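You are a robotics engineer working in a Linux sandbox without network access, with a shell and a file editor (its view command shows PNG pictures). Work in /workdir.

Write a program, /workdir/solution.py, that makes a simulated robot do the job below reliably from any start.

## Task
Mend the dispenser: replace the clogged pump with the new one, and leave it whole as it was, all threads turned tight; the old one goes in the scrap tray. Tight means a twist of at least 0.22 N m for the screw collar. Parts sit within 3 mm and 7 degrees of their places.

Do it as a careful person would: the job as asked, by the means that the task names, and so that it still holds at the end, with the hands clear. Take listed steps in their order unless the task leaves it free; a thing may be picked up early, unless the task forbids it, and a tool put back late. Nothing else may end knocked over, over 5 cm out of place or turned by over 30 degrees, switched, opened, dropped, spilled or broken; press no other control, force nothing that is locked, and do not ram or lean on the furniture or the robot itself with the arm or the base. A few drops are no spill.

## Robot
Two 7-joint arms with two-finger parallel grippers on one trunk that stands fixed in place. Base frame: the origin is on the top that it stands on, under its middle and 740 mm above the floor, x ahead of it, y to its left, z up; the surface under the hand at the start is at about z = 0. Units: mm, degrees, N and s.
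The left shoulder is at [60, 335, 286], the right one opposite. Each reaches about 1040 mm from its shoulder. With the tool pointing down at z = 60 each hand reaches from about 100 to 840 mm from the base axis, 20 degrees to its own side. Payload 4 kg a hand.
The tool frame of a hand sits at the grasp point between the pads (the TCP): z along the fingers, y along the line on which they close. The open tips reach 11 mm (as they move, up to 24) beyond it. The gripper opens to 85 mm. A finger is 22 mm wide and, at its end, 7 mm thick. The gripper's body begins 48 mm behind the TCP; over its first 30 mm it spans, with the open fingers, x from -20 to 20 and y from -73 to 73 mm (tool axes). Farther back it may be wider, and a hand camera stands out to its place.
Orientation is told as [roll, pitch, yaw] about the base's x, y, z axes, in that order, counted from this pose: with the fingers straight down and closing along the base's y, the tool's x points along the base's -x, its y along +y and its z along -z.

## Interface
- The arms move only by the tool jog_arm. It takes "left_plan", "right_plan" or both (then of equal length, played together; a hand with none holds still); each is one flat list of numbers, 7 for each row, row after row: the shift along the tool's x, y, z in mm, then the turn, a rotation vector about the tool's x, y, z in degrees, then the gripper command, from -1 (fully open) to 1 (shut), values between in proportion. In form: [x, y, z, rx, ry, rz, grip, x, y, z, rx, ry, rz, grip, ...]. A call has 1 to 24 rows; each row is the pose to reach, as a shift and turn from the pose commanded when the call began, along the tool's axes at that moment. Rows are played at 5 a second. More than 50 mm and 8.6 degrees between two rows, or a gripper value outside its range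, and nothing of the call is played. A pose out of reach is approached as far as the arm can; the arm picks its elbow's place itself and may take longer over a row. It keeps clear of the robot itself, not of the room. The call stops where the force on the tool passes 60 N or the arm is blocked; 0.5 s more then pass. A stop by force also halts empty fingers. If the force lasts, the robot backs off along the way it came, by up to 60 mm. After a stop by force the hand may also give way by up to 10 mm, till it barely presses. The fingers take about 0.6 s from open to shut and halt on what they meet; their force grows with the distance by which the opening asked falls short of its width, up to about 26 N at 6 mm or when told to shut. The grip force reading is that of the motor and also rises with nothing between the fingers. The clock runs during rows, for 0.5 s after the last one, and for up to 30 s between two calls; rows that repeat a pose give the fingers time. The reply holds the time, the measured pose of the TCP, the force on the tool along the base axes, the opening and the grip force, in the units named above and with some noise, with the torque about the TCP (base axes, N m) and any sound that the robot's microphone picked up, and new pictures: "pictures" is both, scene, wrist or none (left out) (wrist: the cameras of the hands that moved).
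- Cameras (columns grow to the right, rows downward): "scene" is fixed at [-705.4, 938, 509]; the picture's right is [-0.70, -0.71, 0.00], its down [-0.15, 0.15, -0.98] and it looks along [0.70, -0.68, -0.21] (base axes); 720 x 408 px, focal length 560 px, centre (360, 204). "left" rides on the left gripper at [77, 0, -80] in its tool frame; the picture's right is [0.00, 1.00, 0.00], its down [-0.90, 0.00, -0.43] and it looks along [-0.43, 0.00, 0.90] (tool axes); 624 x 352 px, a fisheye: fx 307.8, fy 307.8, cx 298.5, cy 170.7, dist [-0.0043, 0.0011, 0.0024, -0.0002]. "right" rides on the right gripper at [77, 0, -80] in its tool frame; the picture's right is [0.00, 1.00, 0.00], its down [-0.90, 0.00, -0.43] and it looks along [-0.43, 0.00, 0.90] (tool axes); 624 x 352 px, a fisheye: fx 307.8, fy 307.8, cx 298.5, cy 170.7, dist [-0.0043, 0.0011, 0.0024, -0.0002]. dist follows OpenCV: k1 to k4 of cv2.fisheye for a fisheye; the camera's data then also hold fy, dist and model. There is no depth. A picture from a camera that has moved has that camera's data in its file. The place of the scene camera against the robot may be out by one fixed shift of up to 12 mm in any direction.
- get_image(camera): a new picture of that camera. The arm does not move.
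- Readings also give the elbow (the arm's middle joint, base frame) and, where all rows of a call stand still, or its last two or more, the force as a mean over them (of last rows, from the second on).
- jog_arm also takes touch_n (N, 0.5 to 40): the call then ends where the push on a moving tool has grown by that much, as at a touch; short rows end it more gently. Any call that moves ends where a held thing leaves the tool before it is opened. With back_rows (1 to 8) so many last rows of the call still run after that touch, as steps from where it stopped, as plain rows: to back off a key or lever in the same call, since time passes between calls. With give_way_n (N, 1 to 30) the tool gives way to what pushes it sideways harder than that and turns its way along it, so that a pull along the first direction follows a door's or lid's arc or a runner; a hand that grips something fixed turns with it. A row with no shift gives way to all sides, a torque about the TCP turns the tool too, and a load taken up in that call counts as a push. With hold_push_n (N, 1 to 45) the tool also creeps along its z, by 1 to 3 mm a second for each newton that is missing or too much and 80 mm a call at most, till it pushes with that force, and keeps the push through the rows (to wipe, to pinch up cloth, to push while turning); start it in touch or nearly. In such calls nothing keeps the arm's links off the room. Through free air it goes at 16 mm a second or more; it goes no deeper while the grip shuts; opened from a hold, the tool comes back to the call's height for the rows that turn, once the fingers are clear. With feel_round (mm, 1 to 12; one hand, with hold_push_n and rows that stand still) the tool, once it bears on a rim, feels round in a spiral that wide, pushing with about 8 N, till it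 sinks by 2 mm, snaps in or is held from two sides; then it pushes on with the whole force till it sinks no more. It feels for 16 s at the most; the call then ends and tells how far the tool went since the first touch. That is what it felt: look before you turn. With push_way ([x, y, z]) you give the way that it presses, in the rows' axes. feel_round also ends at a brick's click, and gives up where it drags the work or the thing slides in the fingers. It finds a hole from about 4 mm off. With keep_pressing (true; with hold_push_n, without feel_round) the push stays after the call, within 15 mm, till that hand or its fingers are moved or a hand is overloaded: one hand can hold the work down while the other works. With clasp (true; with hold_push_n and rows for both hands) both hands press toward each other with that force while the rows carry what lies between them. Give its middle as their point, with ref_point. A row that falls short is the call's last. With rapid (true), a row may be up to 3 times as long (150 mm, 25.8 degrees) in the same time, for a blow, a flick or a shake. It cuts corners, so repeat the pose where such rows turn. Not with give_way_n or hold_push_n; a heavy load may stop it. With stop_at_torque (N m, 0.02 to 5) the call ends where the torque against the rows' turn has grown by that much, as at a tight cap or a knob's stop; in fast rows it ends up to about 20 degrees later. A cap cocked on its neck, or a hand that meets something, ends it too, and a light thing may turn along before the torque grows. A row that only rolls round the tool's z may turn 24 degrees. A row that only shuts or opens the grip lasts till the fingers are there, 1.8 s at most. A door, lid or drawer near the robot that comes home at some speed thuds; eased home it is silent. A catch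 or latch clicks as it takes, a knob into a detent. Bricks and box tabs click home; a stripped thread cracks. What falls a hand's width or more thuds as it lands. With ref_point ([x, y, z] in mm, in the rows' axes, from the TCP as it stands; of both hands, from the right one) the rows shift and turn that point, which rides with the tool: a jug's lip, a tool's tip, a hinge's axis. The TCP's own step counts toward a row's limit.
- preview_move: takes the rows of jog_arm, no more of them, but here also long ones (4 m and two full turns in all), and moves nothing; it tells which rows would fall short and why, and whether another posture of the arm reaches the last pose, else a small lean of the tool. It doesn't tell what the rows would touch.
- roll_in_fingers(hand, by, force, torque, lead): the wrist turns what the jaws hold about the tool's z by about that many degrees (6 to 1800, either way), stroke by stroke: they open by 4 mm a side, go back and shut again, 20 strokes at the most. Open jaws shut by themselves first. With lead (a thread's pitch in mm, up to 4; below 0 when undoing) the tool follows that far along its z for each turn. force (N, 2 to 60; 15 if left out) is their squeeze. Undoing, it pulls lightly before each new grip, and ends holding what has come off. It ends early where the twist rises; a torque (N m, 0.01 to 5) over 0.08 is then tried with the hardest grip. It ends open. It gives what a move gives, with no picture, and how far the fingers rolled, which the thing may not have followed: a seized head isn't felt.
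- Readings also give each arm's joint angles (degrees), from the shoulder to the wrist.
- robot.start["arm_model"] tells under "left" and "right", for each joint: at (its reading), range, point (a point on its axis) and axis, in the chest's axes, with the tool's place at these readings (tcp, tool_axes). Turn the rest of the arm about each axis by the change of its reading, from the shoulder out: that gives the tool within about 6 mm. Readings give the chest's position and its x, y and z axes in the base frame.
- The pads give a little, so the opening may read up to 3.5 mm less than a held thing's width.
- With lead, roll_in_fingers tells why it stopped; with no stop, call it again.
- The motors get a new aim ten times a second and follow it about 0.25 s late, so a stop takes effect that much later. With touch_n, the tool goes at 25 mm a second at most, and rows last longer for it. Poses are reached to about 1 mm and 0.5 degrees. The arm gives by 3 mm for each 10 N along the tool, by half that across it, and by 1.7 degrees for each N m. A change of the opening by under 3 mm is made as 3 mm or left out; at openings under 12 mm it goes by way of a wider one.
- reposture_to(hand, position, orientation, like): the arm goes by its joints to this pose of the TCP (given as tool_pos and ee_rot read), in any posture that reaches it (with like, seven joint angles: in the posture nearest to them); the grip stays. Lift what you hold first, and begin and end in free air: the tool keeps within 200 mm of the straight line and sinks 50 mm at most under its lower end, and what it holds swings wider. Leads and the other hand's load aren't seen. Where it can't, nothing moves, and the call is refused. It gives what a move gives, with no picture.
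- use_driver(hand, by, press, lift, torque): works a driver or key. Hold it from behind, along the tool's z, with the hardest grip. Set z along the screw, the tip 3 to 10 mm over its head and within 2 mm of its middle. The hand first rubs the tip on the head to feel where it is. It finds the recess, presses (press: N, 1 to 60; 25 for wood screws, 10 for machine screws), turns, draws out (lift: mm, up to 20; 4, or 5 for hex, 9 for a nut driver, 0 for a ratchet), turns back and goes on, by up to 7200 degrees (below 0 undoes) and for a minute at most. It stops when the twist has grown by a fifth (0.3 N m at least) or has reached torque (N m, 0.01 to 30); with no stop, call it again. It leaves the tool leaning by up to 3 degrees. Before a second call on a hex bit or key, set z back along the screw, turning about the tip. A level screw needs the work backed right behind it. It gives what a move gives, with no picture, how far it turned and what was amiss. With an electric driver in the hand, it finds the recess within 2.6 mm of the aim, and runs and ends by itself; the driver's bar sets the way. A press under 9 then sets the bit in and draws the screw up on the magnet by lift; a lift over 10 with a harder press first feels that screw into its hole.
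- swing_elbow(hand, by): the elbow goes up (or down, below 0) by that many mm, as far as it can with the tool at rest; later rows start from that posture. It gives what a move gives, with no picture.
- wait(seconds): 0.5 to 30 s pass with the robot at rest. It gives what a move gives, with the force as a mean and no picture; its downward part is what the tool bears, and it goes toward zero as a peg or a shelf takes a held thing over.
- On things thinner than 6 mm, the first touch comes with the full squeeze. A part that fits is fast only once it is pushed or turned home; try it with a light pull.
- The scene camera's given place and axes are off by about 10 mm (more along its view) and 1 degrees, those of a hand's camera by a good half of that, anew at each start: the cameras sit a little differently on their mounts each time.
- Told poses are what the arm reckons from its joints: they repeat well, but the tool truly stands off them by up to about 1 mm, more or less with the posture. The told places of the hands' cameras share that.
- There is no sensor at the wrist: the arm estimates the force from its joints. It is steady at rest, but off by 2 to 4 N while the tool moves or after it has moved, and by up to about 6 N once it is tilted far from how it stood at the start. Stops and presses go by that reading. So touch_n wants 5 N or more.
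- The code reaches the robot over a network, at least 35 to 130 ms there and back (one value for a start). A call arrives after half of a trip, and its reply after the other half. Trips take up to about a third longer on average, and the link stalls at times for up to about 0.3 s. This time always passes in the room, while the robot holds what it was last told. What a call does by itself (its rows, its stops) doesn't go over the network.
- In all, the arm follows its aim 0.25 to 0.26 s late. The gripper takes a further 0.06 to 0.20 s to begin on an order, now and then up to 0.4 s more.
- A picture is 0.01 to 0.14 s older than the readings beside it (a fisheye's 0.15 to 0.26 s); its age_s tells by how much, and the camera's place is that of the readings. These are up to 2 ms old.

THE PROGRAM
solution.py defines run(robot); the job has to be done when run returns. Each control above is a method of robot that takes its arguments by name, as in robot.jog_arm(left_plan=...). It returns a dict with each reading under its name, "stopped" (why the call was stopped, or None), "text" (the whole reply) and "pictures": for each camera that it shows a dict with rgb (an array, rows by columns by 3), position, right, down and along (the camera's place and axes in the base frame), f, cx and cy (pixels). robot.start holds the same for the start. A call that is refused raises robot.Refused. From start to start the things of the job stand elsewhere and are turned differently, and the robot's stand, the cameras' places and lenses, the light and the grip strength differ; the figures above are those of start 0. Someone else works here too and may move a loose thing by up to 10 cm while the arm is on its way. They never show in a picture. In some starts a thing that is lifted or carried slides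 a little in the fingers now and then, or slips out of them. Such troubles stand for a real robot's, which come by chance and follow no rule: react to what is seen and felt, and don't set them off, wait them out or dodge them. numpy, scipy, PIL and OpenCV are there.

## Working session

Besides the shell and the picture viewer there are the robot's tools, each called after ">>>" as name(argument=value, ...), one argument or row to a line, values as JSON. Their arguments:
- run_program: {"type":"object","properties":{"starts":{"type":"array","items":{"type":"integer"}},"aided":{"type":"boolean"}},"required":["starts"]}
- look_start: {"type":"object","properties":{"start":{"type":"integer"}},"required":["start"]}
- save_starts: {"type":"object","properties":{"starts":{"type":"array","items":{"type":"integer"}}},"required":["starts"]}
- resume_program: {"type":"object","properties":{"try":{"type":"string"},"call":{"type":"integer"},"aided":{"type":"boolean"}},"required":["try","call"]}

Start 0 reads:
time_s: 0.0
left_tool_pos: [368.9, 399.0, 447.3]
left_ee_rot: [0.0, 0.0, 0.1]
left_wrist_force: [0.0, 0.0, 0.0]
left_ft_torque: [0.0, 0.0, 0.0]
left_finger_gap: 85.1
left_grip_force: 0.1
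left_joint angles: [-4.8, 0.6, 8.2, 80.2, -0.1, 99.2, -167.0]
left_elbow: [65.0, 336.0, 707.0]
right_tool_pos: [373.2, -335.3, 390.0]
right_ee_rot: [0.0, 0.0, 0.0]
right_wrist_force: [0.0, 0.0, 0.0]
right_ft_torque: [0.0, 0.0, 0.0]
right_finger_gap: 85.1
right_grip_force: 0.2
right_joint angles: [-123.0, -41.3, -59.5, 90.0, -37.1, 109.5, -123.2]
right_elbow: [205.8, -89.2, 598.0]
chest position: [0.1, 0.1, 285.8]
chest axes: [[1.0, 0.0, 0.0], [0.0, 1.0, 0.0], [0.0, 0.0, 1.0]]
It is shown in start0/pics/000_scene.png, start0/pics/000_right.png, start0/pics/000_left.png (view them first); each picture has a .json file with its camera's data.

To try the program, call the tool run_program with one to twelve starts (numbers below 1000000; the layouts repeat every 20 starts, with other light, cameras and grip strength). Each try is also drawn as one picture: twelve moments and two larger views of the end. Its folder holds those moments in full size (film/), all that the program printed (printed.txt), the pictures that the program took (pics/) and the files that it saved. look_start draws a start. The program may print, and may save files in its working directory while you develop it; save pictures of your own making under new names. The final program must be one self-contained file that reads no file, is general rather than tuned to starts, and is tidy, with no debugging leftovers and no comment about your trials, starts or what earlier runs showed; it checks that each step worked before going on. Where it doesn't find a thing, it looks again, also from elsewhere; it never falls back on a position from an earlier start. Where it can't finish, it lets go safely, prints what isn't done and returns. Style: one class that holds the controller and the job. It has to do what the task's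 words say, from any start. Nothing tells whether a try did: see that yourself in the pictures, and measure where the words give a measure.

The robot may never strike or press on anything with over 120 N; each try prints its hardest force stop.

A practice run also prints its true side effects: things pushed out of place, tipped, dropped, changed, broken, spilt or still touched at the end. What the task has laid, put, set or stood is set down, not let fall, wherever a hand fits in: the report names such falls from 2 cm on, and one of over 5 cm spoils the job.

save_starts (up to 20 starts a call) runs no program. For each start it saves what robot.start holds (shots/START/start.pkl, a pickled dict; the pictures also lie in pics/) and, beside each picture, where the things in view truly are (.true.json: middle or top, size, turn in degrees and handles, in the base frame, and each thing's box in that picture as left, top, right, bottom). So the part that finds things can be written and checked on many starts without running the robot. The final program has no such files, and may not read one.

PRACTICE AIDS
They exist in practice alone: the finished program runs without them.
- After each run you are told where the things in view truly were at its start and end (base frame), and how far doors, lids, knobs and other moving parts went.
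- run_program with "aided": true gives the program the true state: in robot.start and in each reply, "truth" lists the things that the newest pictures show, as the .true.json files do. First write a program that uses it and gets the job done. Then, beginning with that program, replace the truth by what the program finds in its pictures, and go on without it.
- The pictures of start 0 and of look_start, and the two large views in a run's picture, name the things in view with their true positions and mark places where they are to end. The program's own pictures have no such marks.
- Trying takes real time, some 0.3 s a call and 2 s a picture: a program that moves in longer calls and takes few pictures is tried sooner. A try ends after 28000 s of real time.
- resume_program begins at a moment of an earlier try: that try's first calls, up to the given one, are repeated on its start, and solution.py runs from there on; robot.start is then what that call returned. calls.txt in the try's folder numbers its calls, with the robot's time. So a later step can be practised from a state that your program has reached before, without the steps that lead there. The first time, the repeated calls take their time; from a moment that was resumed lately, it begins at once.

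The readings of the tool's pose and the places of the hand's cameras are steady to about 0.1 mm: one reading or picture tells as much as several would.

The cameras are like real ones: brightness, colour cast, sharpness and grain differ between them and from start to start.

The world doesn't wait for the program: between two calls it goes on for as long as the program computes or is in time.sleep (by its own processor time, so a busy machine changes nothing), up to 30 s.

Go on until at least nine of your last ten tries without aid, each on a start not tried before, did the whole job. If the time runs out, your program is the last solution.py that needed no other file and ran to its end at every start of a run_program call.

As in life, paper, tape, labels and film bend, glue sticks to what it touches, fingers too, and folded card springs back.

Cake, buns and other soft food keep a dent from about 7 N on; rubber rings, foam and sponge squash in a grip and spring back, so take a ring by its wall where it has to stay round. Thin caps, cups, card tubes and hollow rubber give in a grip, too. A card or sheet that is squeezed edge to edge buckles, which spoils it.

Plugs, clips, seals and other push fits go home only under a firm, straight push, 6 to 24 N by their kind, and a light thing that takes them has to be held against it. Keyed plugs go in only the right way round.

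```bash
cd /workdir; ls -laR . | head -50; cat start0/pics/*.json; nproc; python3 --version
```

```text
.:
total 16
drwxr-xr-x  4 agent agent 4096 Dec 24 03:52 .
drwxr-xr-x 22 root  root  4096 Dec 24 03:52 ..
drwxr-xr-x  2 agent agent 4096 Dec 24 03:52 pics
drwxr-xr-x  3 agent agent 4096 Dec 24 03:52 start0

./pics:
total 8
drwxr-xr-x 2 agent agent 4096 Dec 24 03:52 .
drwxr-xr-x 4 agent agent 4096 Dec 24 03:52 ..

./start0:
total 12
drwxr-xr-x 3 agent agent 4096 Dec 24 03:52 .
drwxr-xr-x 4 agent agent 4096 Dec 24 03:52 ..
drwxr-xr-x 2 agent agent 4096 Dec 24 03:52 pics

./start0/pics:
total 1052
drwxr-xr-x 2 agent agent   4096 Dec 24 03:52 .
drwxr-xr-x 3 agent agent   4096 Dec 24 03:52 ..
-rw-r--r-- 1 agent agent    268 Jan  1  1970 000_left.json
-rw-r--r-- 1 agent agent 298510 Jan  1  1970 000_left.png
-rw-r--r-- 1 agent agent    269 Jan  1  1970 000_right.json
-rw-r--r-- 1 agent agent 296261 Jan  1  1970 000_right.png
-rw-r--r-- 1 agent agent    197 Jan  1  1970 000_scene.json
-rw-r--r-- 1 agent agent 457069 Jan  1  1970 000_scene.png
{"position": [291.3, 398.6, 527.1], "right": [-0.0028, 1.0, -0.0014], "down": [0.9026, 0.0032, 0.4305], "along": [0.4305, -0.0, -0.9026], "f": 307.8, "cx": 298.5, "cy": 170.7, "fy": 307.8, "dist": [-0.0043, 0.0011, 0.0024, -0.0002], "model": "fisheye", "age_s": 0.247}{"position": [295.9, -335.1, 470.1], "right": [-0.0008, 1.0, -0.0003], "down": [0.903, 0.0008, 0.4296], "along": [0.4296, 0.0001, -0.903], "f": 307.8, "cx": 298.5, "cy": 170.7, "fy": 307.8, "dist": [-0.0043, 0.0011, 0.0024, -0.0002], "model": "fisheye", "age_s": 0.165}{"position": [-705.4, 938.0, 509.0], "right": [-0.6994, -0.7148, 0.0], "down": [-0.1518, 0.1486, -0.9772], "along": [0.6984, -0.6834, -0.2124], "f": 560.5, "cx": 360.0, "cy": 204.0, "age_s": 0.102}2
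Python 3.13.15
```

View /workdir/start0/pics/000_scene.png

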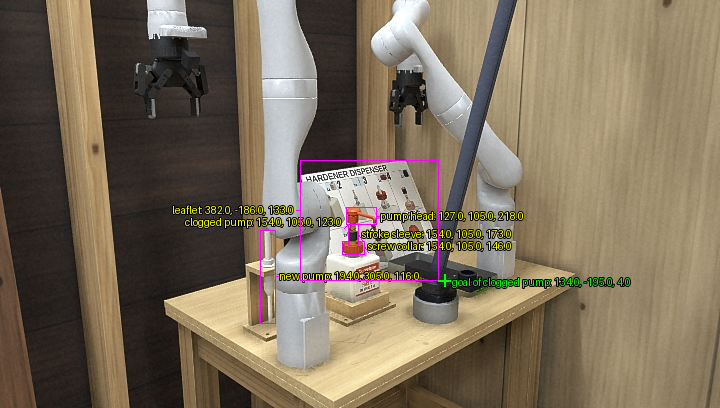

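View /workdir/start0/pics/000_right.png

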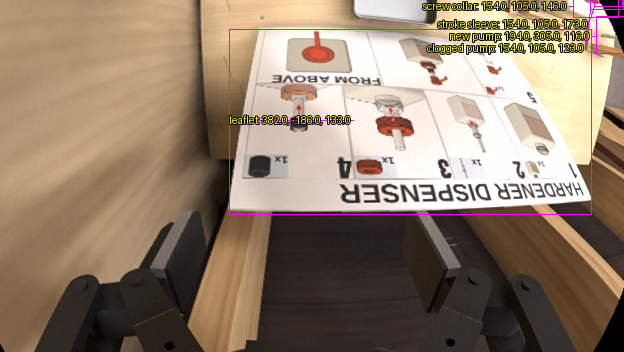

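View /workdir/start0/pics/000_left.png

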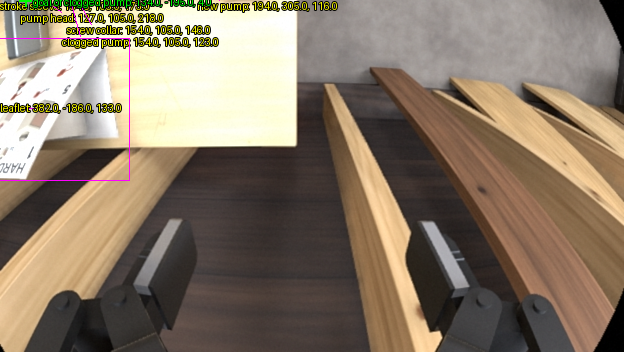

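>>> save_starts(
  starts=[0,1,2,3,4,5,6,7,8,9,10,11,12,13,14,15,16,17,18,19],
)

```text
shots/0: start.pkl, pics/000_scene.true.json, pics/000_right.true.json, pics/000_left.true.json
shots/1: start.pkl, pics/000_scene.true.json, pics/000_right.true.json, pics/000_left.true.json
shots/2: start.pkl, pics/000_scene.true.json, pics/000_right.true.json, pics/000_left.true.json
shots/3: start.pkl, pics/000_scene.true.json, pics/000_right.true.json, pics/000_left.true.json
shots/4: start.pkl, pics/000_scene.true.json, pics/000_right.true.json, pics/000_left.true.json
shots/5: start.pkl, pics/000_scene.true.json, pics/000_right.true.json, pics/000_left.true.json
shots/6: start.pkl, pics/000_scene.true.json, pics/000_right.true.json, pics/000_left.true.json
shots/7: start.pkl, pics/000_scene.true.json, pics/000_right.true.json, pics/000_left.true.json
shots/8: start.pkl, pics/000_scene.true.json, pics/000_right.true.json, pics/000_left.true.json
shots/9: start.pkl, pics/000_scene.true.json, pics/000_right.true.json, pics/000_left.true.json
shots/10: start.pkl, pics/000_scene.true.json, pics/000_right.true.json, pics/000_left.true.json
shots/11: start.pkl, pics/000_scene.true.json, pics/000_right.true.json, pics/000_left.true.json
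shots/12: start.pkl, pics/000_scene.true.json, pics/000_right.true.json, pics/000_left.true.json
shots/13: start.pkl, pics/000_scene.true.json, pics/000_right.true.json, pics/000_left.true.json
shots/14: start.pkl, pics/000_scene.true.json, pics/000_right.true.json, pics/000_left.true.json
shots/15: start.pkl, pics/000_scene.true.json, pics/000_right.true.json, pics/000_left.true.json
shots/16: start.pkl, pics/000_scene.true.json, pics/000_right.true.json, pics/000_left.true.json
shots/17: start.pkl, pics/000_scene.true.json, pics/000_right.true.json, pics/000_left.true.json
shots/18: start.pkl, pics/000_scene.true.json, pics/000_right.true.json, pics/000_left.true.json
shots/19: start.pkl, pics/000_scene.true.json, pics/000_right.true.json, pics/000_left.true.json
```

```bash
cd /workdir; ls shots/0 shots/0/pics; cat shots/0/pics/000_scene.true.json; echo; python3 -c "
import pickle
d=pickle.load(open('shots/0/start.pkl','rb'))
for k,v in d.items():
    if k!='pictures': print(k,':',v)
print({k:{kk:(vv if kk!='rgb' else vv.shape) for kk,vv in v.items()} for k,v in d['pictures'].items()})
"
```

```text
shots/0:
pics
start.pkl

shots/0/pics:
000_left.json
000_left.png
000_left.true.json
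000_right.json
000_right.png
000_right.true.json
000_scene.json
000_scene.png
000_scene.true.json
{"time_s": 0.0, "things": [{"name": "new pump", "centre": [194.0, 305.0, 116.0], "size": [34.0, 34.0, 197.0], "yaw": -90.0, "tilt": 0, "foot_top_z": [17.0, 214.0], "box": [260, 230, 275, 323]}, {"name": "stroke sleeve", "centre": [154.0, 105.0, 173.0], "size": [21.0, 21.0, 20.0], "yaw": -90.0, "tilt": 0, "foot_top_z": [163.0, 183.0], "box": [348, 231, 358, 241]}, {"name": "pump head", "centre": [127.0, 105.0, 218.0], "size": [32.0, 86.0, 31.0], "yaw": -90.0, "tilt": 2, "foot_top_z": [201.0, 235.0], "box": [346, 207, 376, 224]}, {"name": "screw collar", "centre": [154.0, 105.0, 146.0], "size": [47.0, 47.0, 19.0], "yaw": -90.0, "tilt": 0, "foot_top_z": [137.0, 156.0], "box": [342, 241, 364, 254]}, {"name": "clogged pump", "centre": [154.0, 105.0, 123.0], "size": [34.0, 34.0, 197.0], "yaw": -90.0, "tilt": 0, "foot_top_z": [24.0, 221.0], "box": [348, 224, 358, 245]}, {"name": "scrap tray", "top": [134.0, -195.0, 4.0], "size": [120.0, 260.0], "yaw": -90.0}, {"name": "leaflet", "centre": [382.0, -186.0, 133.0], "size": [420.0, 193.0, 265.0], "yaw": -90.0, "tilt": 0, "foot_top_z": [0.0, 265.0], "box": [300, 160, 438, 280]}]}
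stopped : None
text : time_s: 0.0
left_tool_pos: [368.9, 399.0, 447.3]
left_ee_rot: [0.0, 0.0, 0.1]
left_wrist_force: [0.0, 0.0, 0.0]
left_ft_torque: [0.0, 0.0, 0.0]
left_finger_gap: 85.1
left_grip_force: 0.1
left_joint angles: [-4.8, 0.6, 8.2, 80.2, -0.1, 99.2, -167.0]
left_elbow: [65.0, 336.0, 707.0]
right_tool_pos: [373.2, -335.3, 390.0]
right_ee_rot: [0.0, 0.0, 0.0]
right_wrist_force: [0.0, 0.0, 0.0]
right_ft_torque: [0.0, 0.0, 0.0]
right_finger_gap: 85.1
right_grip_force: 0.2
right_joint angles: [-123.0, -41.3, -59.5, 90.0, -37.1, 109.5, -123.2]
right_elbow: [205.8, -89.2, 598.0]
chest position: [0.1, 0.1, 285.8]
chest axes: [[1.0, 0.0, 0.0], [0.0, 1.0, 0.0], [0.0, 0.0, 1.0]]
time_s : 0.0
left_tool_pos : [368.9, 399.0, 447.3]
left_ee_rot : [0.0, 0.0, 0.1]
left_wrist_force : [0.0, 0.0, 0.0]
left_ft_torque : [0.0, 0.0, 0.0]
left_finger_gap : 85.1
left_grip_force : 0.1
left_joint angles : [-4.8, 0.6, 8.2, 80.2, -0.1, 99.2, -167.0]
left_elbow : [65.0, 336.0, 707.0]
right_tool_pos : [373.2, -335.3, 390.0]
right_ee_rot : [0.0, 0.0, 0.0]
right_wrist_force : [0.0, 0.0, 0.0]
right_ft_torque : [0.0, 0.0, 0.0]
right_finger_gap : 85.1
right_grip_force : 0.2
right_joint angles : [-123.0, -41.3, -59.5, 90.0, -37.1, 109.5, -123.2]
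right_elbow : [205.8, -89.2, 598.0]
chest position : [0.1, 0.1, 285.8]
chest axes : [[1.0, 0.0, 0.0], [0.0, 1.0, 0.0], [0.0, 0.0, 1.0]]
arm_model : {'left': {'at': [-4.84, 0.59, 8.21, 80.22, -0.14, 99.17, -167.04], 'range': [[-175.0, 175.0], [-126.0, 126.0], [-175.0, 175.0], [2.0, 145.0], [-175.0, 175.0], [-117.0, 117.0], [-175.0, 175.0]], 'point': [[60.0, 330.0, -128.3], [59.5, 335.4, 0.0], [61.2, 341.9, 210.4], [64.8, 335.9, 420.8], [266.7, 376.1, 454.0], [368.6, 399.5, 471.0], [368.7, 399.2, 303.5]], 'axis': [[0.0, 0.0, -1.0], [-0.0843, 0.9964, 0.0], [0.0103, 0.0009, 0.9999], [-0.2258, 0.9742, 0.0015], [0.9617, 0.2226, 0.1597], [-0.2254, 0.9743, -0.0009], [0.0005, -0.0008, -1.0]], 'slides': [False, False, False, False, False, False, False], 'tcp': [368.8, 399.0, 161.5], 'tool_axes': [[-1.0, -0.0012, -0.0005], [-0.0012, 1.0, -0.0008], [0.0005, -0.0008, -1.0]]}, 'right': {'at': [-123.0, -41.27, -59.54, 90.04, -37.09, 109.52, -123.17], 'range': [[-175.0, 175.0], [-126.0, 126.0], [-175.0, 175.0], [2.0, 145.0], [-175.0, 175.0], [-117.0, 117.0], [-175.0, 175.0]], 'point': [[60.0, -330.0, -128.3], [55.5, -327.1, 0.0], [125.7, -207.2, 158.1], [206.3, -89.1, 312.6], [318.6, -251.9, 378.6], [373.3, -335.5, 414.0], [373.4, -335.3, 246.5]], 'axis': [[0.0, 0.0, 1.0], [0.8387, -0.5446, 0.0], [-0.3592, -0.5533, -0.7516], [0.778, 0.2673, -0.5686], [-0.5152, 0.7894, -0.3339], [0.8375, 0.5465, -0.0003], [0.0004, -0.0001, 1.0]], 'slides': [False, False, False, False, False, False, False], 'tcp': [373.3, -335.3, 104.5], 'tool_axes': [[-1.0, 0.0008, 0.0004], [0.0008, 1.0, 0.0001], [-0.0004, 0.0001, -1.0]]}}
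{'scene': {'position': array([-705.4,  938. ,  509. ]), 'right': array([-0.6994, -0.7148,  0.    ]), 'down': array([-0.1518,  0.1486, -0.9772]), 'along': array([ 0.6984, -0.6834, -0.2124]), 'f': 560.5, 'cx': 360.0, 'cy': 204.0, 'age_s': 0.102, 'rgb': (408, 720, 3)}, 'right': {'position': array([ 295.9, -335.1,  470.1]), 'right': array([-8.e-04,  1.e+00, -3.e-04]), 'down': array([9.030e-01, 8.000e-04, 4.296e-01]), 'along': array([ 4.296e-01,  1.000e-04, -9.030e-01]), 'f': 307.8, 'cx': 298.5, 'cy': 170.7, 'fy': 307.8, 'dist': array([-0.0043,  0.0011,  0.0024, -0.0002]), 'model': 'fisheye', 'age_s': 0.165, 'rgb': (352, 624, 3)}, 'left': {'position': array([291.3, 398.6, 527.1]), 'right': array([-0.0028,  1.    , -0.0014]), 'down': array([0.9026, 0.0032, 0.4305]), 'along': array([ 0.4305, -0.    , -0.9026]), 'f': 307.8, 'cx': 298.5, 'cy': 170.7, 'fy': 307.8, 'dist': array([-0.0043,  0.0011,  0.0024, -0.0002]), 'model': 'fisheye', 'age_s': 0.247, 'rgb': (352, 624, 3)}}
```

```bash
cd /workdir; python3 -c "
import pickle,json
for s in range(20):
    d=pickle.load(open(f'shots/{s}/start.pkl','rb'))
    print('==',s,d['left_tool_pos'],d['right_tool_pos'],d['chest position'],d['pictures']['scene']['position'],d['arm_model']['left']['point'][0],d['arm_model']['right']['point'][0])
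    T={}
    for c in ['scene','left','right']:
        for t in json.load(open(f'shots/{s}/pics/000_{c}.true.json'))['things']:
            t.pop('box',None); T[t['name']]=t
    for n,t in T.items(): print('   ',*[v for v in t.values()])
"
python3 -c "
from PIL import Image
for k in range(4):
    W=Image.new('RGB',(1440,408*3))
    for i in range(6):
        s=k*6+i
        if s<20: W.paste(Image.open(f'/workdir/shots/{s}/pics/000_scene.png'),((i%2)*720,(i//2)*408))
    W.save(f'/tmp/sc{k}.png')
"
```

```text
== 0 [368.9, 399.0, 447.3] [373.2, -335.3, 390.0] [0.1, 0.1, 285.8] [-705.4  938.   509. ] [60.0, 330.0, -128.3] [60.0, -330.0, -128.3]
    new pump [194.0, 305.0, 116.0] [34.0, 34.0, 197.0] -90.0 0 [17.0, 214.0]
    stroke sleeve [154.0, 105.0, 173.0] [21.0, 21.0, 20.0] -90.0 0 [163.0, 183.0]
    pump head [127.0, 105.0, 218.0] [32.0, 86.0, 31.0] -90.0 2 [201.0, 235.0]
    screw collar [154.0, 105.0, 146.0] [47.0, 47.0, 19.0] -90.0 0 [137.0, 156.0]
    clogged pump [154.0, 105.0, 123.0] [34.0, 34.0, 197.0] -90.0 0 [24.0, 221.0]
    scrap tray [134.0, -195.0, 4.0] [120.0, 260.0] -90.0
    leaflet [382.0, -186.0, 133.0] [420.0, 193.0, 265.0] -90.0 0 [0.0, 265.0]
== 1 [390.2, 522.6, 389.3] [373.4, -335.3, 390.0] [-0.1, -0.1, 285.8] [-640.1 1129.9 1323.8] [60.0, 330.0, -128.3] [60.0, -330.0, -128.3]
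    new pump [194.0, 305.0, 116.0] [34.0, 34.0, 197.0] -90.0 0 [17.0, 214.0]
    stroke sleeve [154.0, 105.0, 173.0] [21.0, 21.0, 20.0] -90.0 0 [163.0, 183.0]
    pump head [127.0, 105.0, 218.0] [32.0, 86.0, 31.0] -90.0 2 [201.0, 235.0]
    screw collar [154.0, 105.0, 146.0] [47.0, 47.0, 19.0] -90.0 0 [137.0, 156.0]
    clogged pump [154.0, 105.0, 123.0] [34.0, 34.0, 197.0] -90.0 0 [24.0, 221.0]
    scrap tray [134.0, -195.0, 4.0] [120.0, 260.0] -90.0
    leaflet [387.0, -141.0, 133.0] [420.0, 193.0, 265.0] -89.0 0 [0.0, 265.0]
== 2 [354.8, 539.0, 395.0] [373.2, -335.8, 394.7] [0.3, 0.0, 285.8] [-279.   754.9  784.4] [60.0, 330.0, -128.3] [60.0, -330.0, -128.3]
    new pump [194.0, 305.0, 116.0] [34.0, 34.0, 197.0] -90.0 0 [17.0, 214.0]
    stroke sleeve [154.0, 105.0, 173.0] [21.0, 21.0, 20.0] -90.0 0 [163.0, 183.0]
    pump head [127.0, 105.0, 218.0] [32.0, 86.0, 31.0] -90.0 2 [201.0, 235.0]
    screw collar [154.0, 105.0, 146.0] [47.0, 47.0, 19.0] -90.0 0 [137.0, 156.0]
    clogged pump [154.0, 105.0, 123.0] [34.0, 34.0, 197.0] -90.0 0 [24.0, 221.0]
    scrap tray [134.0, -195.0, 4.0] [120.0, 260.0] -90.0
    leaflet [388.0, -188.0, 133.0] [420.0, 193.0, 265.0] -89.0 0 [0.0, 265.0]
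== 3 [248.7, 282.8, 485.8] [374.0, -334.8, 390.1] [0.1, -0.1, 285.9] [-657.5  998.3 1223.2] [60.0, 330.0, -128.3] [60.0, -330.0, -128.3]
    new pump [194.0, 305.0, 116.0] [34.0, 34.0, 197.0] -90.0 0 [17.0, 214.0]
    stroke sleeve [154.0, 105.0, 173.0] [21.0, 21.0, 20.0] -90.0 0 [163.0, 183.0]
    pump head [127.0, 105.0, 218.0] [32.0, 86.0, 31.0] -90.0 2 [201.0, 235.0]
    screw collar [154.0, 105.0, 146.0] [47.0, 47.0, 19.0] -90.0 0 [137.0, 156.0]
    clogged pump [154.0, 105.0, 123.0] [34.0, 34.0, 197.0] -90.0 0 [24.0, 221.0]
    scrap tray [134.0, -195.0, 4.0] [120.0, 260.0] -90.0
    leaflet [385.0, -182.0, 133.0] [420.0, 193.0, 265.0] -89.0 0 [0.0, 265.0]
== 4 [378.9, 587.2, 392.1] [373.7, -335.2, 391.3] [-0.1, 0.1, 285.7] [-311.7  822.4  740.9] [60.0, 330.0, -128.3] [60.0, -330.0, -128.3]
    new pump [194.0, 305.0, 116.0] [34.0, 34.0, 197.0] -90.0 0 [17.0, 214.0]
    stroke sleeve [154.0, 105.0, 173.0] [21.0, 21.0, 20.0] -90.0 0 [163.0, 183.0]
    pump head [127.0, 105.0, 218.0] [32.0, 86.0, 31.0] -90.0 2 [201.0, 235.0]
    screw collar [154.0, 105.0, 146.0] [47.0, 47.0, 19.0] -90.0 0 [137.0, 156.0]
    clogged pump [154.0, 105.0, 123.0] [34.0, 34.0, 197.0] -90.0 0 [24.0, 221.0]
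    scrap tray [134.0, -195.0, 4.0] [120.0, 260.0] -90.0
    leaflet [393.0, -165.0, 133.0] [420.0, 193.0, 265.0] -90.0 0 [0.0, 265.0]
== 5 [317.9, 441.2, 455.3] [373.9, -335.2, 390.8] [0.1, -0.0, 285.8] [-295.3  681.   733.6] [60.0, 330.0, -128.3] [60.0, -330.0, -128.3]
    new pump [194.0, 305.0, 116.0] [34.0, 34.0, 197.0] -90.0 0 [17.0, 214.0]
    stroke sleeve [154.0, 105.0, 173.0] [21.0, 21.0, 20.0] -90.0 0 [163.0, 183.0]
    pump head [127.0, 105.0, 218.0] [32.0, 86.0, 31.0] -90.0 2 [201.0, 235.0]
    screw collar [154.0, 105.0, 146.0] [47.0, 47.0, 19.0] -90.0 0 [137.0, 156.0]
    clogged pump [154.0, 105.0, 123.0] [34.0, 34.0, 197.0] -90.0 0 [24.0, 221.0]
    scrap tray [134.0, -195.0, 4.0] [120.0, 260.0] -90.0
    leaflet [393.0, -165.0, 133.0] [420.0, 193.0, 265.0] -90.0 0 [0.0, 265.0]
== 6 [281.5, 363.8, 480.9] [373.1, -334.9, 390.4] [0.2, 0.0, 285.6] [-595.2  787.2  856.8] [60.0, 330.0, -128.3] [60.0, -330.0, -128.3]
    new pump [194.0, 305.0, 116.0] [34.0, 34.0, 197.0] -90.0 0 [17.0, 214.0]
    stroke sleeve [154.0, 105.0, 173.0] [21.0, 21.0, 20.0] -90.0 0 [163.0, 183.0]
    pump head [127.0, 105.0, 218.0] [32.0, 86.0, 31.0] -90.0 2 [201.0, 235.0]
    screw collar [154.0, 105.0, 146.0] [47.0, 47.0, 19.0] -90.0 0 [137.0, 156.0]
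    clogged pump [154.0, 105.0, 123.0] [34.0, 34.0, 197.0] -90.0 0 [24.0, 221.0]
    scrap tray [134.0, -195.0, 4.0] [120.0, 260.0] -90.0
    leaflet [393.0, -165.0, 133.0] [420.0, 193.0, 265.0] -90.0 0 [0.0, 265.0]
== 7 [342.7, 421.9, 457.1] [373.7, -335.0, 390.2] [0.0, 0.2, 285.7] [-96.2 -15.9 774.7] [60.0, 330.0, -128.3] [60.0, -330.0, -128.3]
    new pump [194.0, 305.0, 116.0] [34.0, 34.0, 197.0] -90.0 0 [17.0, 214.0]
    stroke sleeve [154.0, 105.0, 173.0] [21.0, 21.0, 20.0] -90.0 0 [163.0, 183.0]
    pump head [127.0, 105.0, 218.0] [32.0, 86.0, 31.0] -90.0 2 [201.0, 235.0]
    screw collar [154.0, 105.0, 146.0] [47.0, 47.0, 19.0] -90.0 0 [137.0, 156.0]
    clogged pump [154.0, 105.0, 123.0] [34.0, 34.0, 197.0] -90.0 0 [24.0, 221.0]
    scrap tray [134.0, -195.0, 4.0] [120.0, 260.0] -90.0
    leaflet [393.0, -165.0, 133.0] [420.0, 193.0, 265.0] -90.0 0 [0.0, 265.0]
== 8 [307.1, 448.4, 451.8] [373.6, -335.2, 390.0] [-0.1, -0.1, 285.9] [-172.5 -122.6 1071.3] [60.0, 330.0, -128.3] [60.0, -330.0, -128.3]
    new pump [194.0, 305.0, 116.0] [34.0, 34.0, 197.0] -90.0 0 [17.0, 214.0]
    stroke sleeve [154.0, 105.0, 173.0] [21.0, 21.0, 20.0] -90.0 0 [163.0, 183.0]
    pump head [127.0, 105.0, 218.0] [32.0, 86.0, 31.0] -90.0 2 [201.0, 235.0]
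    screw collar [154.0, 105.0, 146.0] [47.0, 47.0, 19.0] -90.0 0 [137.0, 156.0]
    clogged pump [154.0, 105.0, 123.0] [34.0, 34.0, 197.0] -90.0 0 [24.0, 221.0]
    scrap tray [134.0, -195.0, 4.0] [120.0, 260.0] -90.0
    leaflet [393.0, -165.0, 133.0] [420.0, 193.0, 265.0] -90.0 0 [0.0, 265.0]
== 9 [334.3, 428.3, 469.1] [373.7, -335.3, 390.4] [-0.0, 0.1, 285.9] [-1046.8  1422.7  1424.3] [60.0, 330.0, -128.3] [60.0, -330.0, -128.3]
    new pump [194.0, 305.0, 116.0] [34.0, 34.0, 197.0] -90.0 0 [17.0, 214.0]
    stroke sleeve [154.0, 105.0, 173.0] [21.0, 21.0, 20.0] -90.0 0 [163.0, 183.0]
    pump head [127.0, 105.0, 218.0] [32.0, 86.0, 31.0] -90.0 2 [201.0, 235.0]
    screw collar [154.0, 105.0, 146.0] [47.0, 47.0, 19.0] -90.0 0 [137.0, 156.0]
    clogged pump [154.0, 105.0, 123.0] [34.0, 34.0, 197.0] -90.0 0 [24.0, 221.0]
    scrap tray [134.0, -195.0, 4.0] [120.0, 260.0] -90.0
    leaflet [393.0, -165.0, 133.0] [420.0, 193.0, 265.0] -90.0 0 [0.0, 265.0]
== 10 [310.3, 446.1, 481.4] [373.5, -335.3, 390.2] [-0.0, -0.1, 285.8] [-98.5   8.2 772.4] [60.0, 330.0, -128.3] [60.0, -330.0, -128.3]
    new pump [194.0, 305.0, 116.0] [34.0, 34.0, 197.0] -90.0 0 [17.0, 214.0]
    stroke sleeve [154.0, 105.0, 173.0] [21.0, 21.0, 20.0] -90.0 0 [163.0, 183.0]
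    pump head [127.0, 105.0, 218.0] [32.0, 86.0, 31.0] -90.0 2 [201.0, 235.0]
    screw collar [154.0, 105.0, 146.0] [47.0, 47.0, 19.0] -90.0 0 [137.0, 156.0]
    clogged pump [154.0, 105.0, 123.0] [34.0, 34.0, 197.0] -90.0 0 [24.0, 221.0]
    scrap tray [134.0, -195.0, 4.0] [120.0, 260.0] -90.0
    leaflet [393.0, -165.0, 133.0] [420.0, 193.0, 265.0] -90.0 0 [0.0, 265.0]
== 11 [287.8, 358.5, 475.1] [372.6, -335.5, 390.7] [-0.0, -0.1, 285.7] [-507.9  818.8  903.2] [60.0, 330.0, -128.3] [60.0, -330.0, -128.3]
    new pump [194.0, 305.0, 116.0] [34.0, 34.0, 197.0] -90.0 0 [17.0, 214.0]
    stroke sleeve [154.0, 105.0, 173.0] [21.0, 21.0, 20.0] -90.0 0 [163.0, 183.0]
    pump head [127.0, 105.0, 218.0] [32.0, 86.0, 31.0] -90.0 2 [201.0, 235.0]
    screw collar [154.0, 105.0, 146.0] [47.0, 47.0, 19.0] -90.0 0 [137.0, 156.0]
    clogged pump [154.0, 105.0, 123.0] [34.0, 34.0, 197.0] -90.0 0 [24.0, 221.0]
    scrap tray [134.0, -195.0, 4.0] [120.0, 260.0] -90.0
    leaflet [393.0, -165.0, 133.0] [420.0, 193.0, 265.0] -90.0 0 [0.0, 265.0]
== 12 [294.8, 354.1, 472.0] [373.3, -335.1, 390.2] [0.0, 0.1, 285.7] [-363.4  543.2 1220.6] [60.0, 330.0, -128.3] [60.0, -330.0, -128.3]
    new pump [194.0, 305.0, 116.0] [34.0, 34.0, 197.0] -90.0 0 [17.0, 214.0]
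    stroke sleeve [154.0, 105.0, 173.0] [21.0, 21.0, 20.0] -90.0 0 [163.0, 183.0]
    pump head [127.0, 105.0, 218.0] [32.0, 86.0, 31.0] -90.0 2 [201.0, 235.0]
    screw collar [154.0, 105.0, 146.0] [47.0, 47.0, 19.0] -90.0 0 [137.0, 156.0]
    clogged pump [154.0, 105.0, 123.0] [34.0, 34.0, 197.0] -90.0 0 [24.0, 221.0]
    scrap tray [134.0, -195.0, 4.0] [120.0, 260.0] -90.0
    leaflet [393.0, -165.0, 133.0] [420.0, 193.0, 265.0] -90.0 0 [0.0, 265.0]
== 13 [415.0, 482.2, 418.3] [373.8, -335.2, 390.6] [0.1, -0.0, 285.8] [-988.1 1438.7 1517.6] [60.0, 330.0, -128.3] [60.0, -330.0, -128.3]
    new pump [194.0, 305.0, 116.0] [34.0, 34.0, 197.0] -90.0 0 [17.0, 214.0]
    stroke sleeve [154.0, 105.0, 173.0] [21.0, 21.0, 20.0] -90.0 0 [163.0, 183.0]
    pump head [127.0, 105.0, 218.0] [32.0, 86.0, 31.0] -90.0 2 [201.0, 235.0]
    screw collar [154.0, 105.0, 146.0] [47.0, 47.0, 19.0] -90.0 0 [137.0, 156.0]
    clogged pump [154.0, 105.0, 123.0] [34.0, 34.0, 197.0] -90.0 0 [24.0, 221.0]
    scrap tray [134.0, -195.0, 4.0] [120.0, 260.0] -90.0
    leaflet [393.0, -165.0, 133.0] [420.0, 193.0, 265.0] -90.0 0 [0.0, 265.0]
== 14 [296.8, 350.4, 477.1] [373.5, -335.3, 390.2] [0.0, -0.1, 285.9] [-307.9  470.8  837.2] [60.0, 330.0, -128.3] [60.0, -330.0, -128.3]
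    new pump [194.0, 305.0, 116.0] [34.0, 34.0, 197.0] -90.0 0 [17.0, 214.0]
    stroke sleeve [154.0, 105.0, 173.0] [21.0, 21.0, 20.0] -90.0 0 [163.0, 183.0]
    pump head [127.0, 105.0, 218.0] [32.0, 86.0, 31.0] -90.0 2 [201.0, 235.0]
    screw collar [154.0, 105.0, 146.0] [47.0, 47.0, 19.0] -90.0 0 [137.0, 156.0]
    clogged pump [154.0, 105.0, 123.0] [34.0, 34.0, 197.0] -90.0 0 [24.0, 221.0]
    scrap tray [134.0, -195.0, 4.0] [120.0, 260.0] -90.0
    leaflet [393.0, -165.0, 133.0] [420.0, 193.0, 265.0] -90.0 0 [0.0, 265.0]
== 15 [351.1, 415.5, 464.1] [373.9, -335.1, 390.4] [0.1, -0.0, 285.9] [-307.4  673.3  731.4] [60.0, 330.0, -128.3] [60.0, -330.0, -128.3]
    new pump [194.0, 305.0, 116.0] [34.0, 34.0, 197.0] -90.0 0 [17.0, 214.0]
    stroke sleeve [154.0, 105.0, 173.0] [21.0, 21.0, 20.0] -90.0 0 [163.0, 183.0]
    pump head [127.0, 105.0, 218.0] [32.0, 86.0, 31.0] -90.0 2 [201.0, 235.0]
    screw collar [154.0, 105.0, 146.0] [47.0, 47.0, 19.0] -90.0 0 [137.0, 156.0]
    clogged pump [154.0, 105.0, 123.0] [34.0, 34.0, 197.0] -90.0 0 [24.0, 221.0]
    scrap tray [134.0, -195.0, 4.0] [120.0, 260.0] -90.0
    leaflet [393.0, -165.0, 133.0] [420.0, 193.0, 265.0] -90.0 0 [0.0, 265.0]
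== 16 [331.3, 431.3, 446.6] [373.6, -335.3, 390.4] [-0.1, 0.1, 285.8] [-732.3  944.7  417.9] [60.0, 330.0, -128.3] [60.0, -330.0, -128.3]
    new pump [194.0, 305.0, 116.0] [34.0, 34.0, 197.0] -90.0 0 [17.0, 214.0]
    stroke sleeve [154.0, 105.0, 173.0] [21.0, 21.0, 20.0] -90.0 0 [163.0, 183.0]
    pump head [127.0, 105.0, 218.0] [32.0, 86.0, 31.0] -90.0 2 [201.0, 235.0]
    screw collar [154.0, 105.0, 146.0] [47.0, 47.0, 19.0] -90.0 0 [137.0, 156.0]
    clogged pump [154.0, 105.0, 123.0] [34.0, 34.0, 197.0] -90.0 0 [24.0, 221.0]
    scrap tray [134.0, -195.0, 4.0] [120.0, 260.0] -90.0
    leaflet [393.0, -165.0, 133.0] [420.0, 193.0, 265.0] -90.0 0 [0.0, 265.0]
== 17 [246.3, 284.4, 473.6] [373.3, -335.2, 390.5] [0.1, 0.1, 285.6] [-115.3 -132.9 1053.6] [60.0, 330.0, -128.3] [60.0, -330.0, -128.3]
    new pump [194.0, 305.0, 116.0] [34.0, 34.0, 197.0] -90.0 0 [17.0, 214.0]
    stroke sleeve [154.0, 105.0, 173.0] [21.0, 21.0, 20.0] -90.0 0 [163.0, 183.0]
    pump head [127.0, 105.0, 218.0] [32.0, 86.0, 31.0] -90.0 2 [201.0, 235.0]
    screw collar [154.0, 105.0, 146.0] [47.0, 47.0, 19.0] -90.0 0 [137.0, 156.0]
    clogged pump [154.0, 105.0, 123.0] [34.0, 34.0, 197.0] -90.0 0 [24.0, 221.0]
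    scrap tray [134.0, -195.0, 4.0] [120.0, 260.0] -90.0
    leaflet [393.0, -165.0, 133.0] [420.0, 193.0, 265.0] -90.0 0 [0.0, 265.0]
== 18 [319.6, 492.6, 391.2] [374.0, -335.5, 390.1] [0.2, 0.1, 285.9] [-887.3 1261.4  854.3] [60.0, 330.0, -128.3] [60.0, -330.0, -128.3]
    new pump [194.0, 305.0, 116.0] [34.0, 34.0, 197.0] -90.0 0 [17.0, 214.0]
    stroke sleeve [154.0, 105.0, 173.0] [21.0, 21.0, 20.0] -90.0 0 [163.0, 183.0]
    pump head [127.0, 105.0, 218.0] [32.0, 86.0, 31.0] -90.0 2 [201.0, 235.0]
    screw collar [154.0, 105.0, 146.0] [47.0, 47.0, 19.0] -90.0 0 [137.0, 156.0]
    clogged pump [154.0, 105.0, 123.0] [34.0, 34.0, 197.0] -90.0 0 [24.0, 221.0]
    scrap tray [134.0, -195.0, 4.0] [120.0, 260.0] -90.0
    leaflet [393.0, -165.0, 133.0] [420.0, 193.0, 265.0] -90.0 0 [0.0, 265.0]
== 19 [395.7, 486.2, 405.5] [373.5, -335.5, 390.2] [0.1, 0.1, 285.9] [-364.7  785.   578.1] [60.0, 330.0, -128.3] [60.0, -330.0, -128.3]
    new pump [194.0, 305.0, 116.0] [34.0, 34.0, 197.0] -90.0 0 [17.0, 214.0]
    stroke sleeve [154.0, 105.0, 173.0] [21.0, 21.0, 20.0] -90.0 0 [163.0, 183.0]
    pump head [127.0, 105.0, 218.0] [32.0, 86.0, 31.0] -90.0 2 [201.0, 235.0]
    screw collar [154.0, 105.0, 146.0] [47.0, 47.0, 19.0] -90.0 0 [137.0, 156.0]
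    clogged pump [154.0, 105.0, 123.0] [34.0, 34.0, 197.0] -90.0 0 [24.0, 221.0]
    scrap tray [134.0, -195.0, 4.0] [120.0, 260.0] -90.0
    leaflet [393.0, -165.0, 133.0] [420.0, 193.0, 265.0] -90.0 0 [0.0, 265.0]
```

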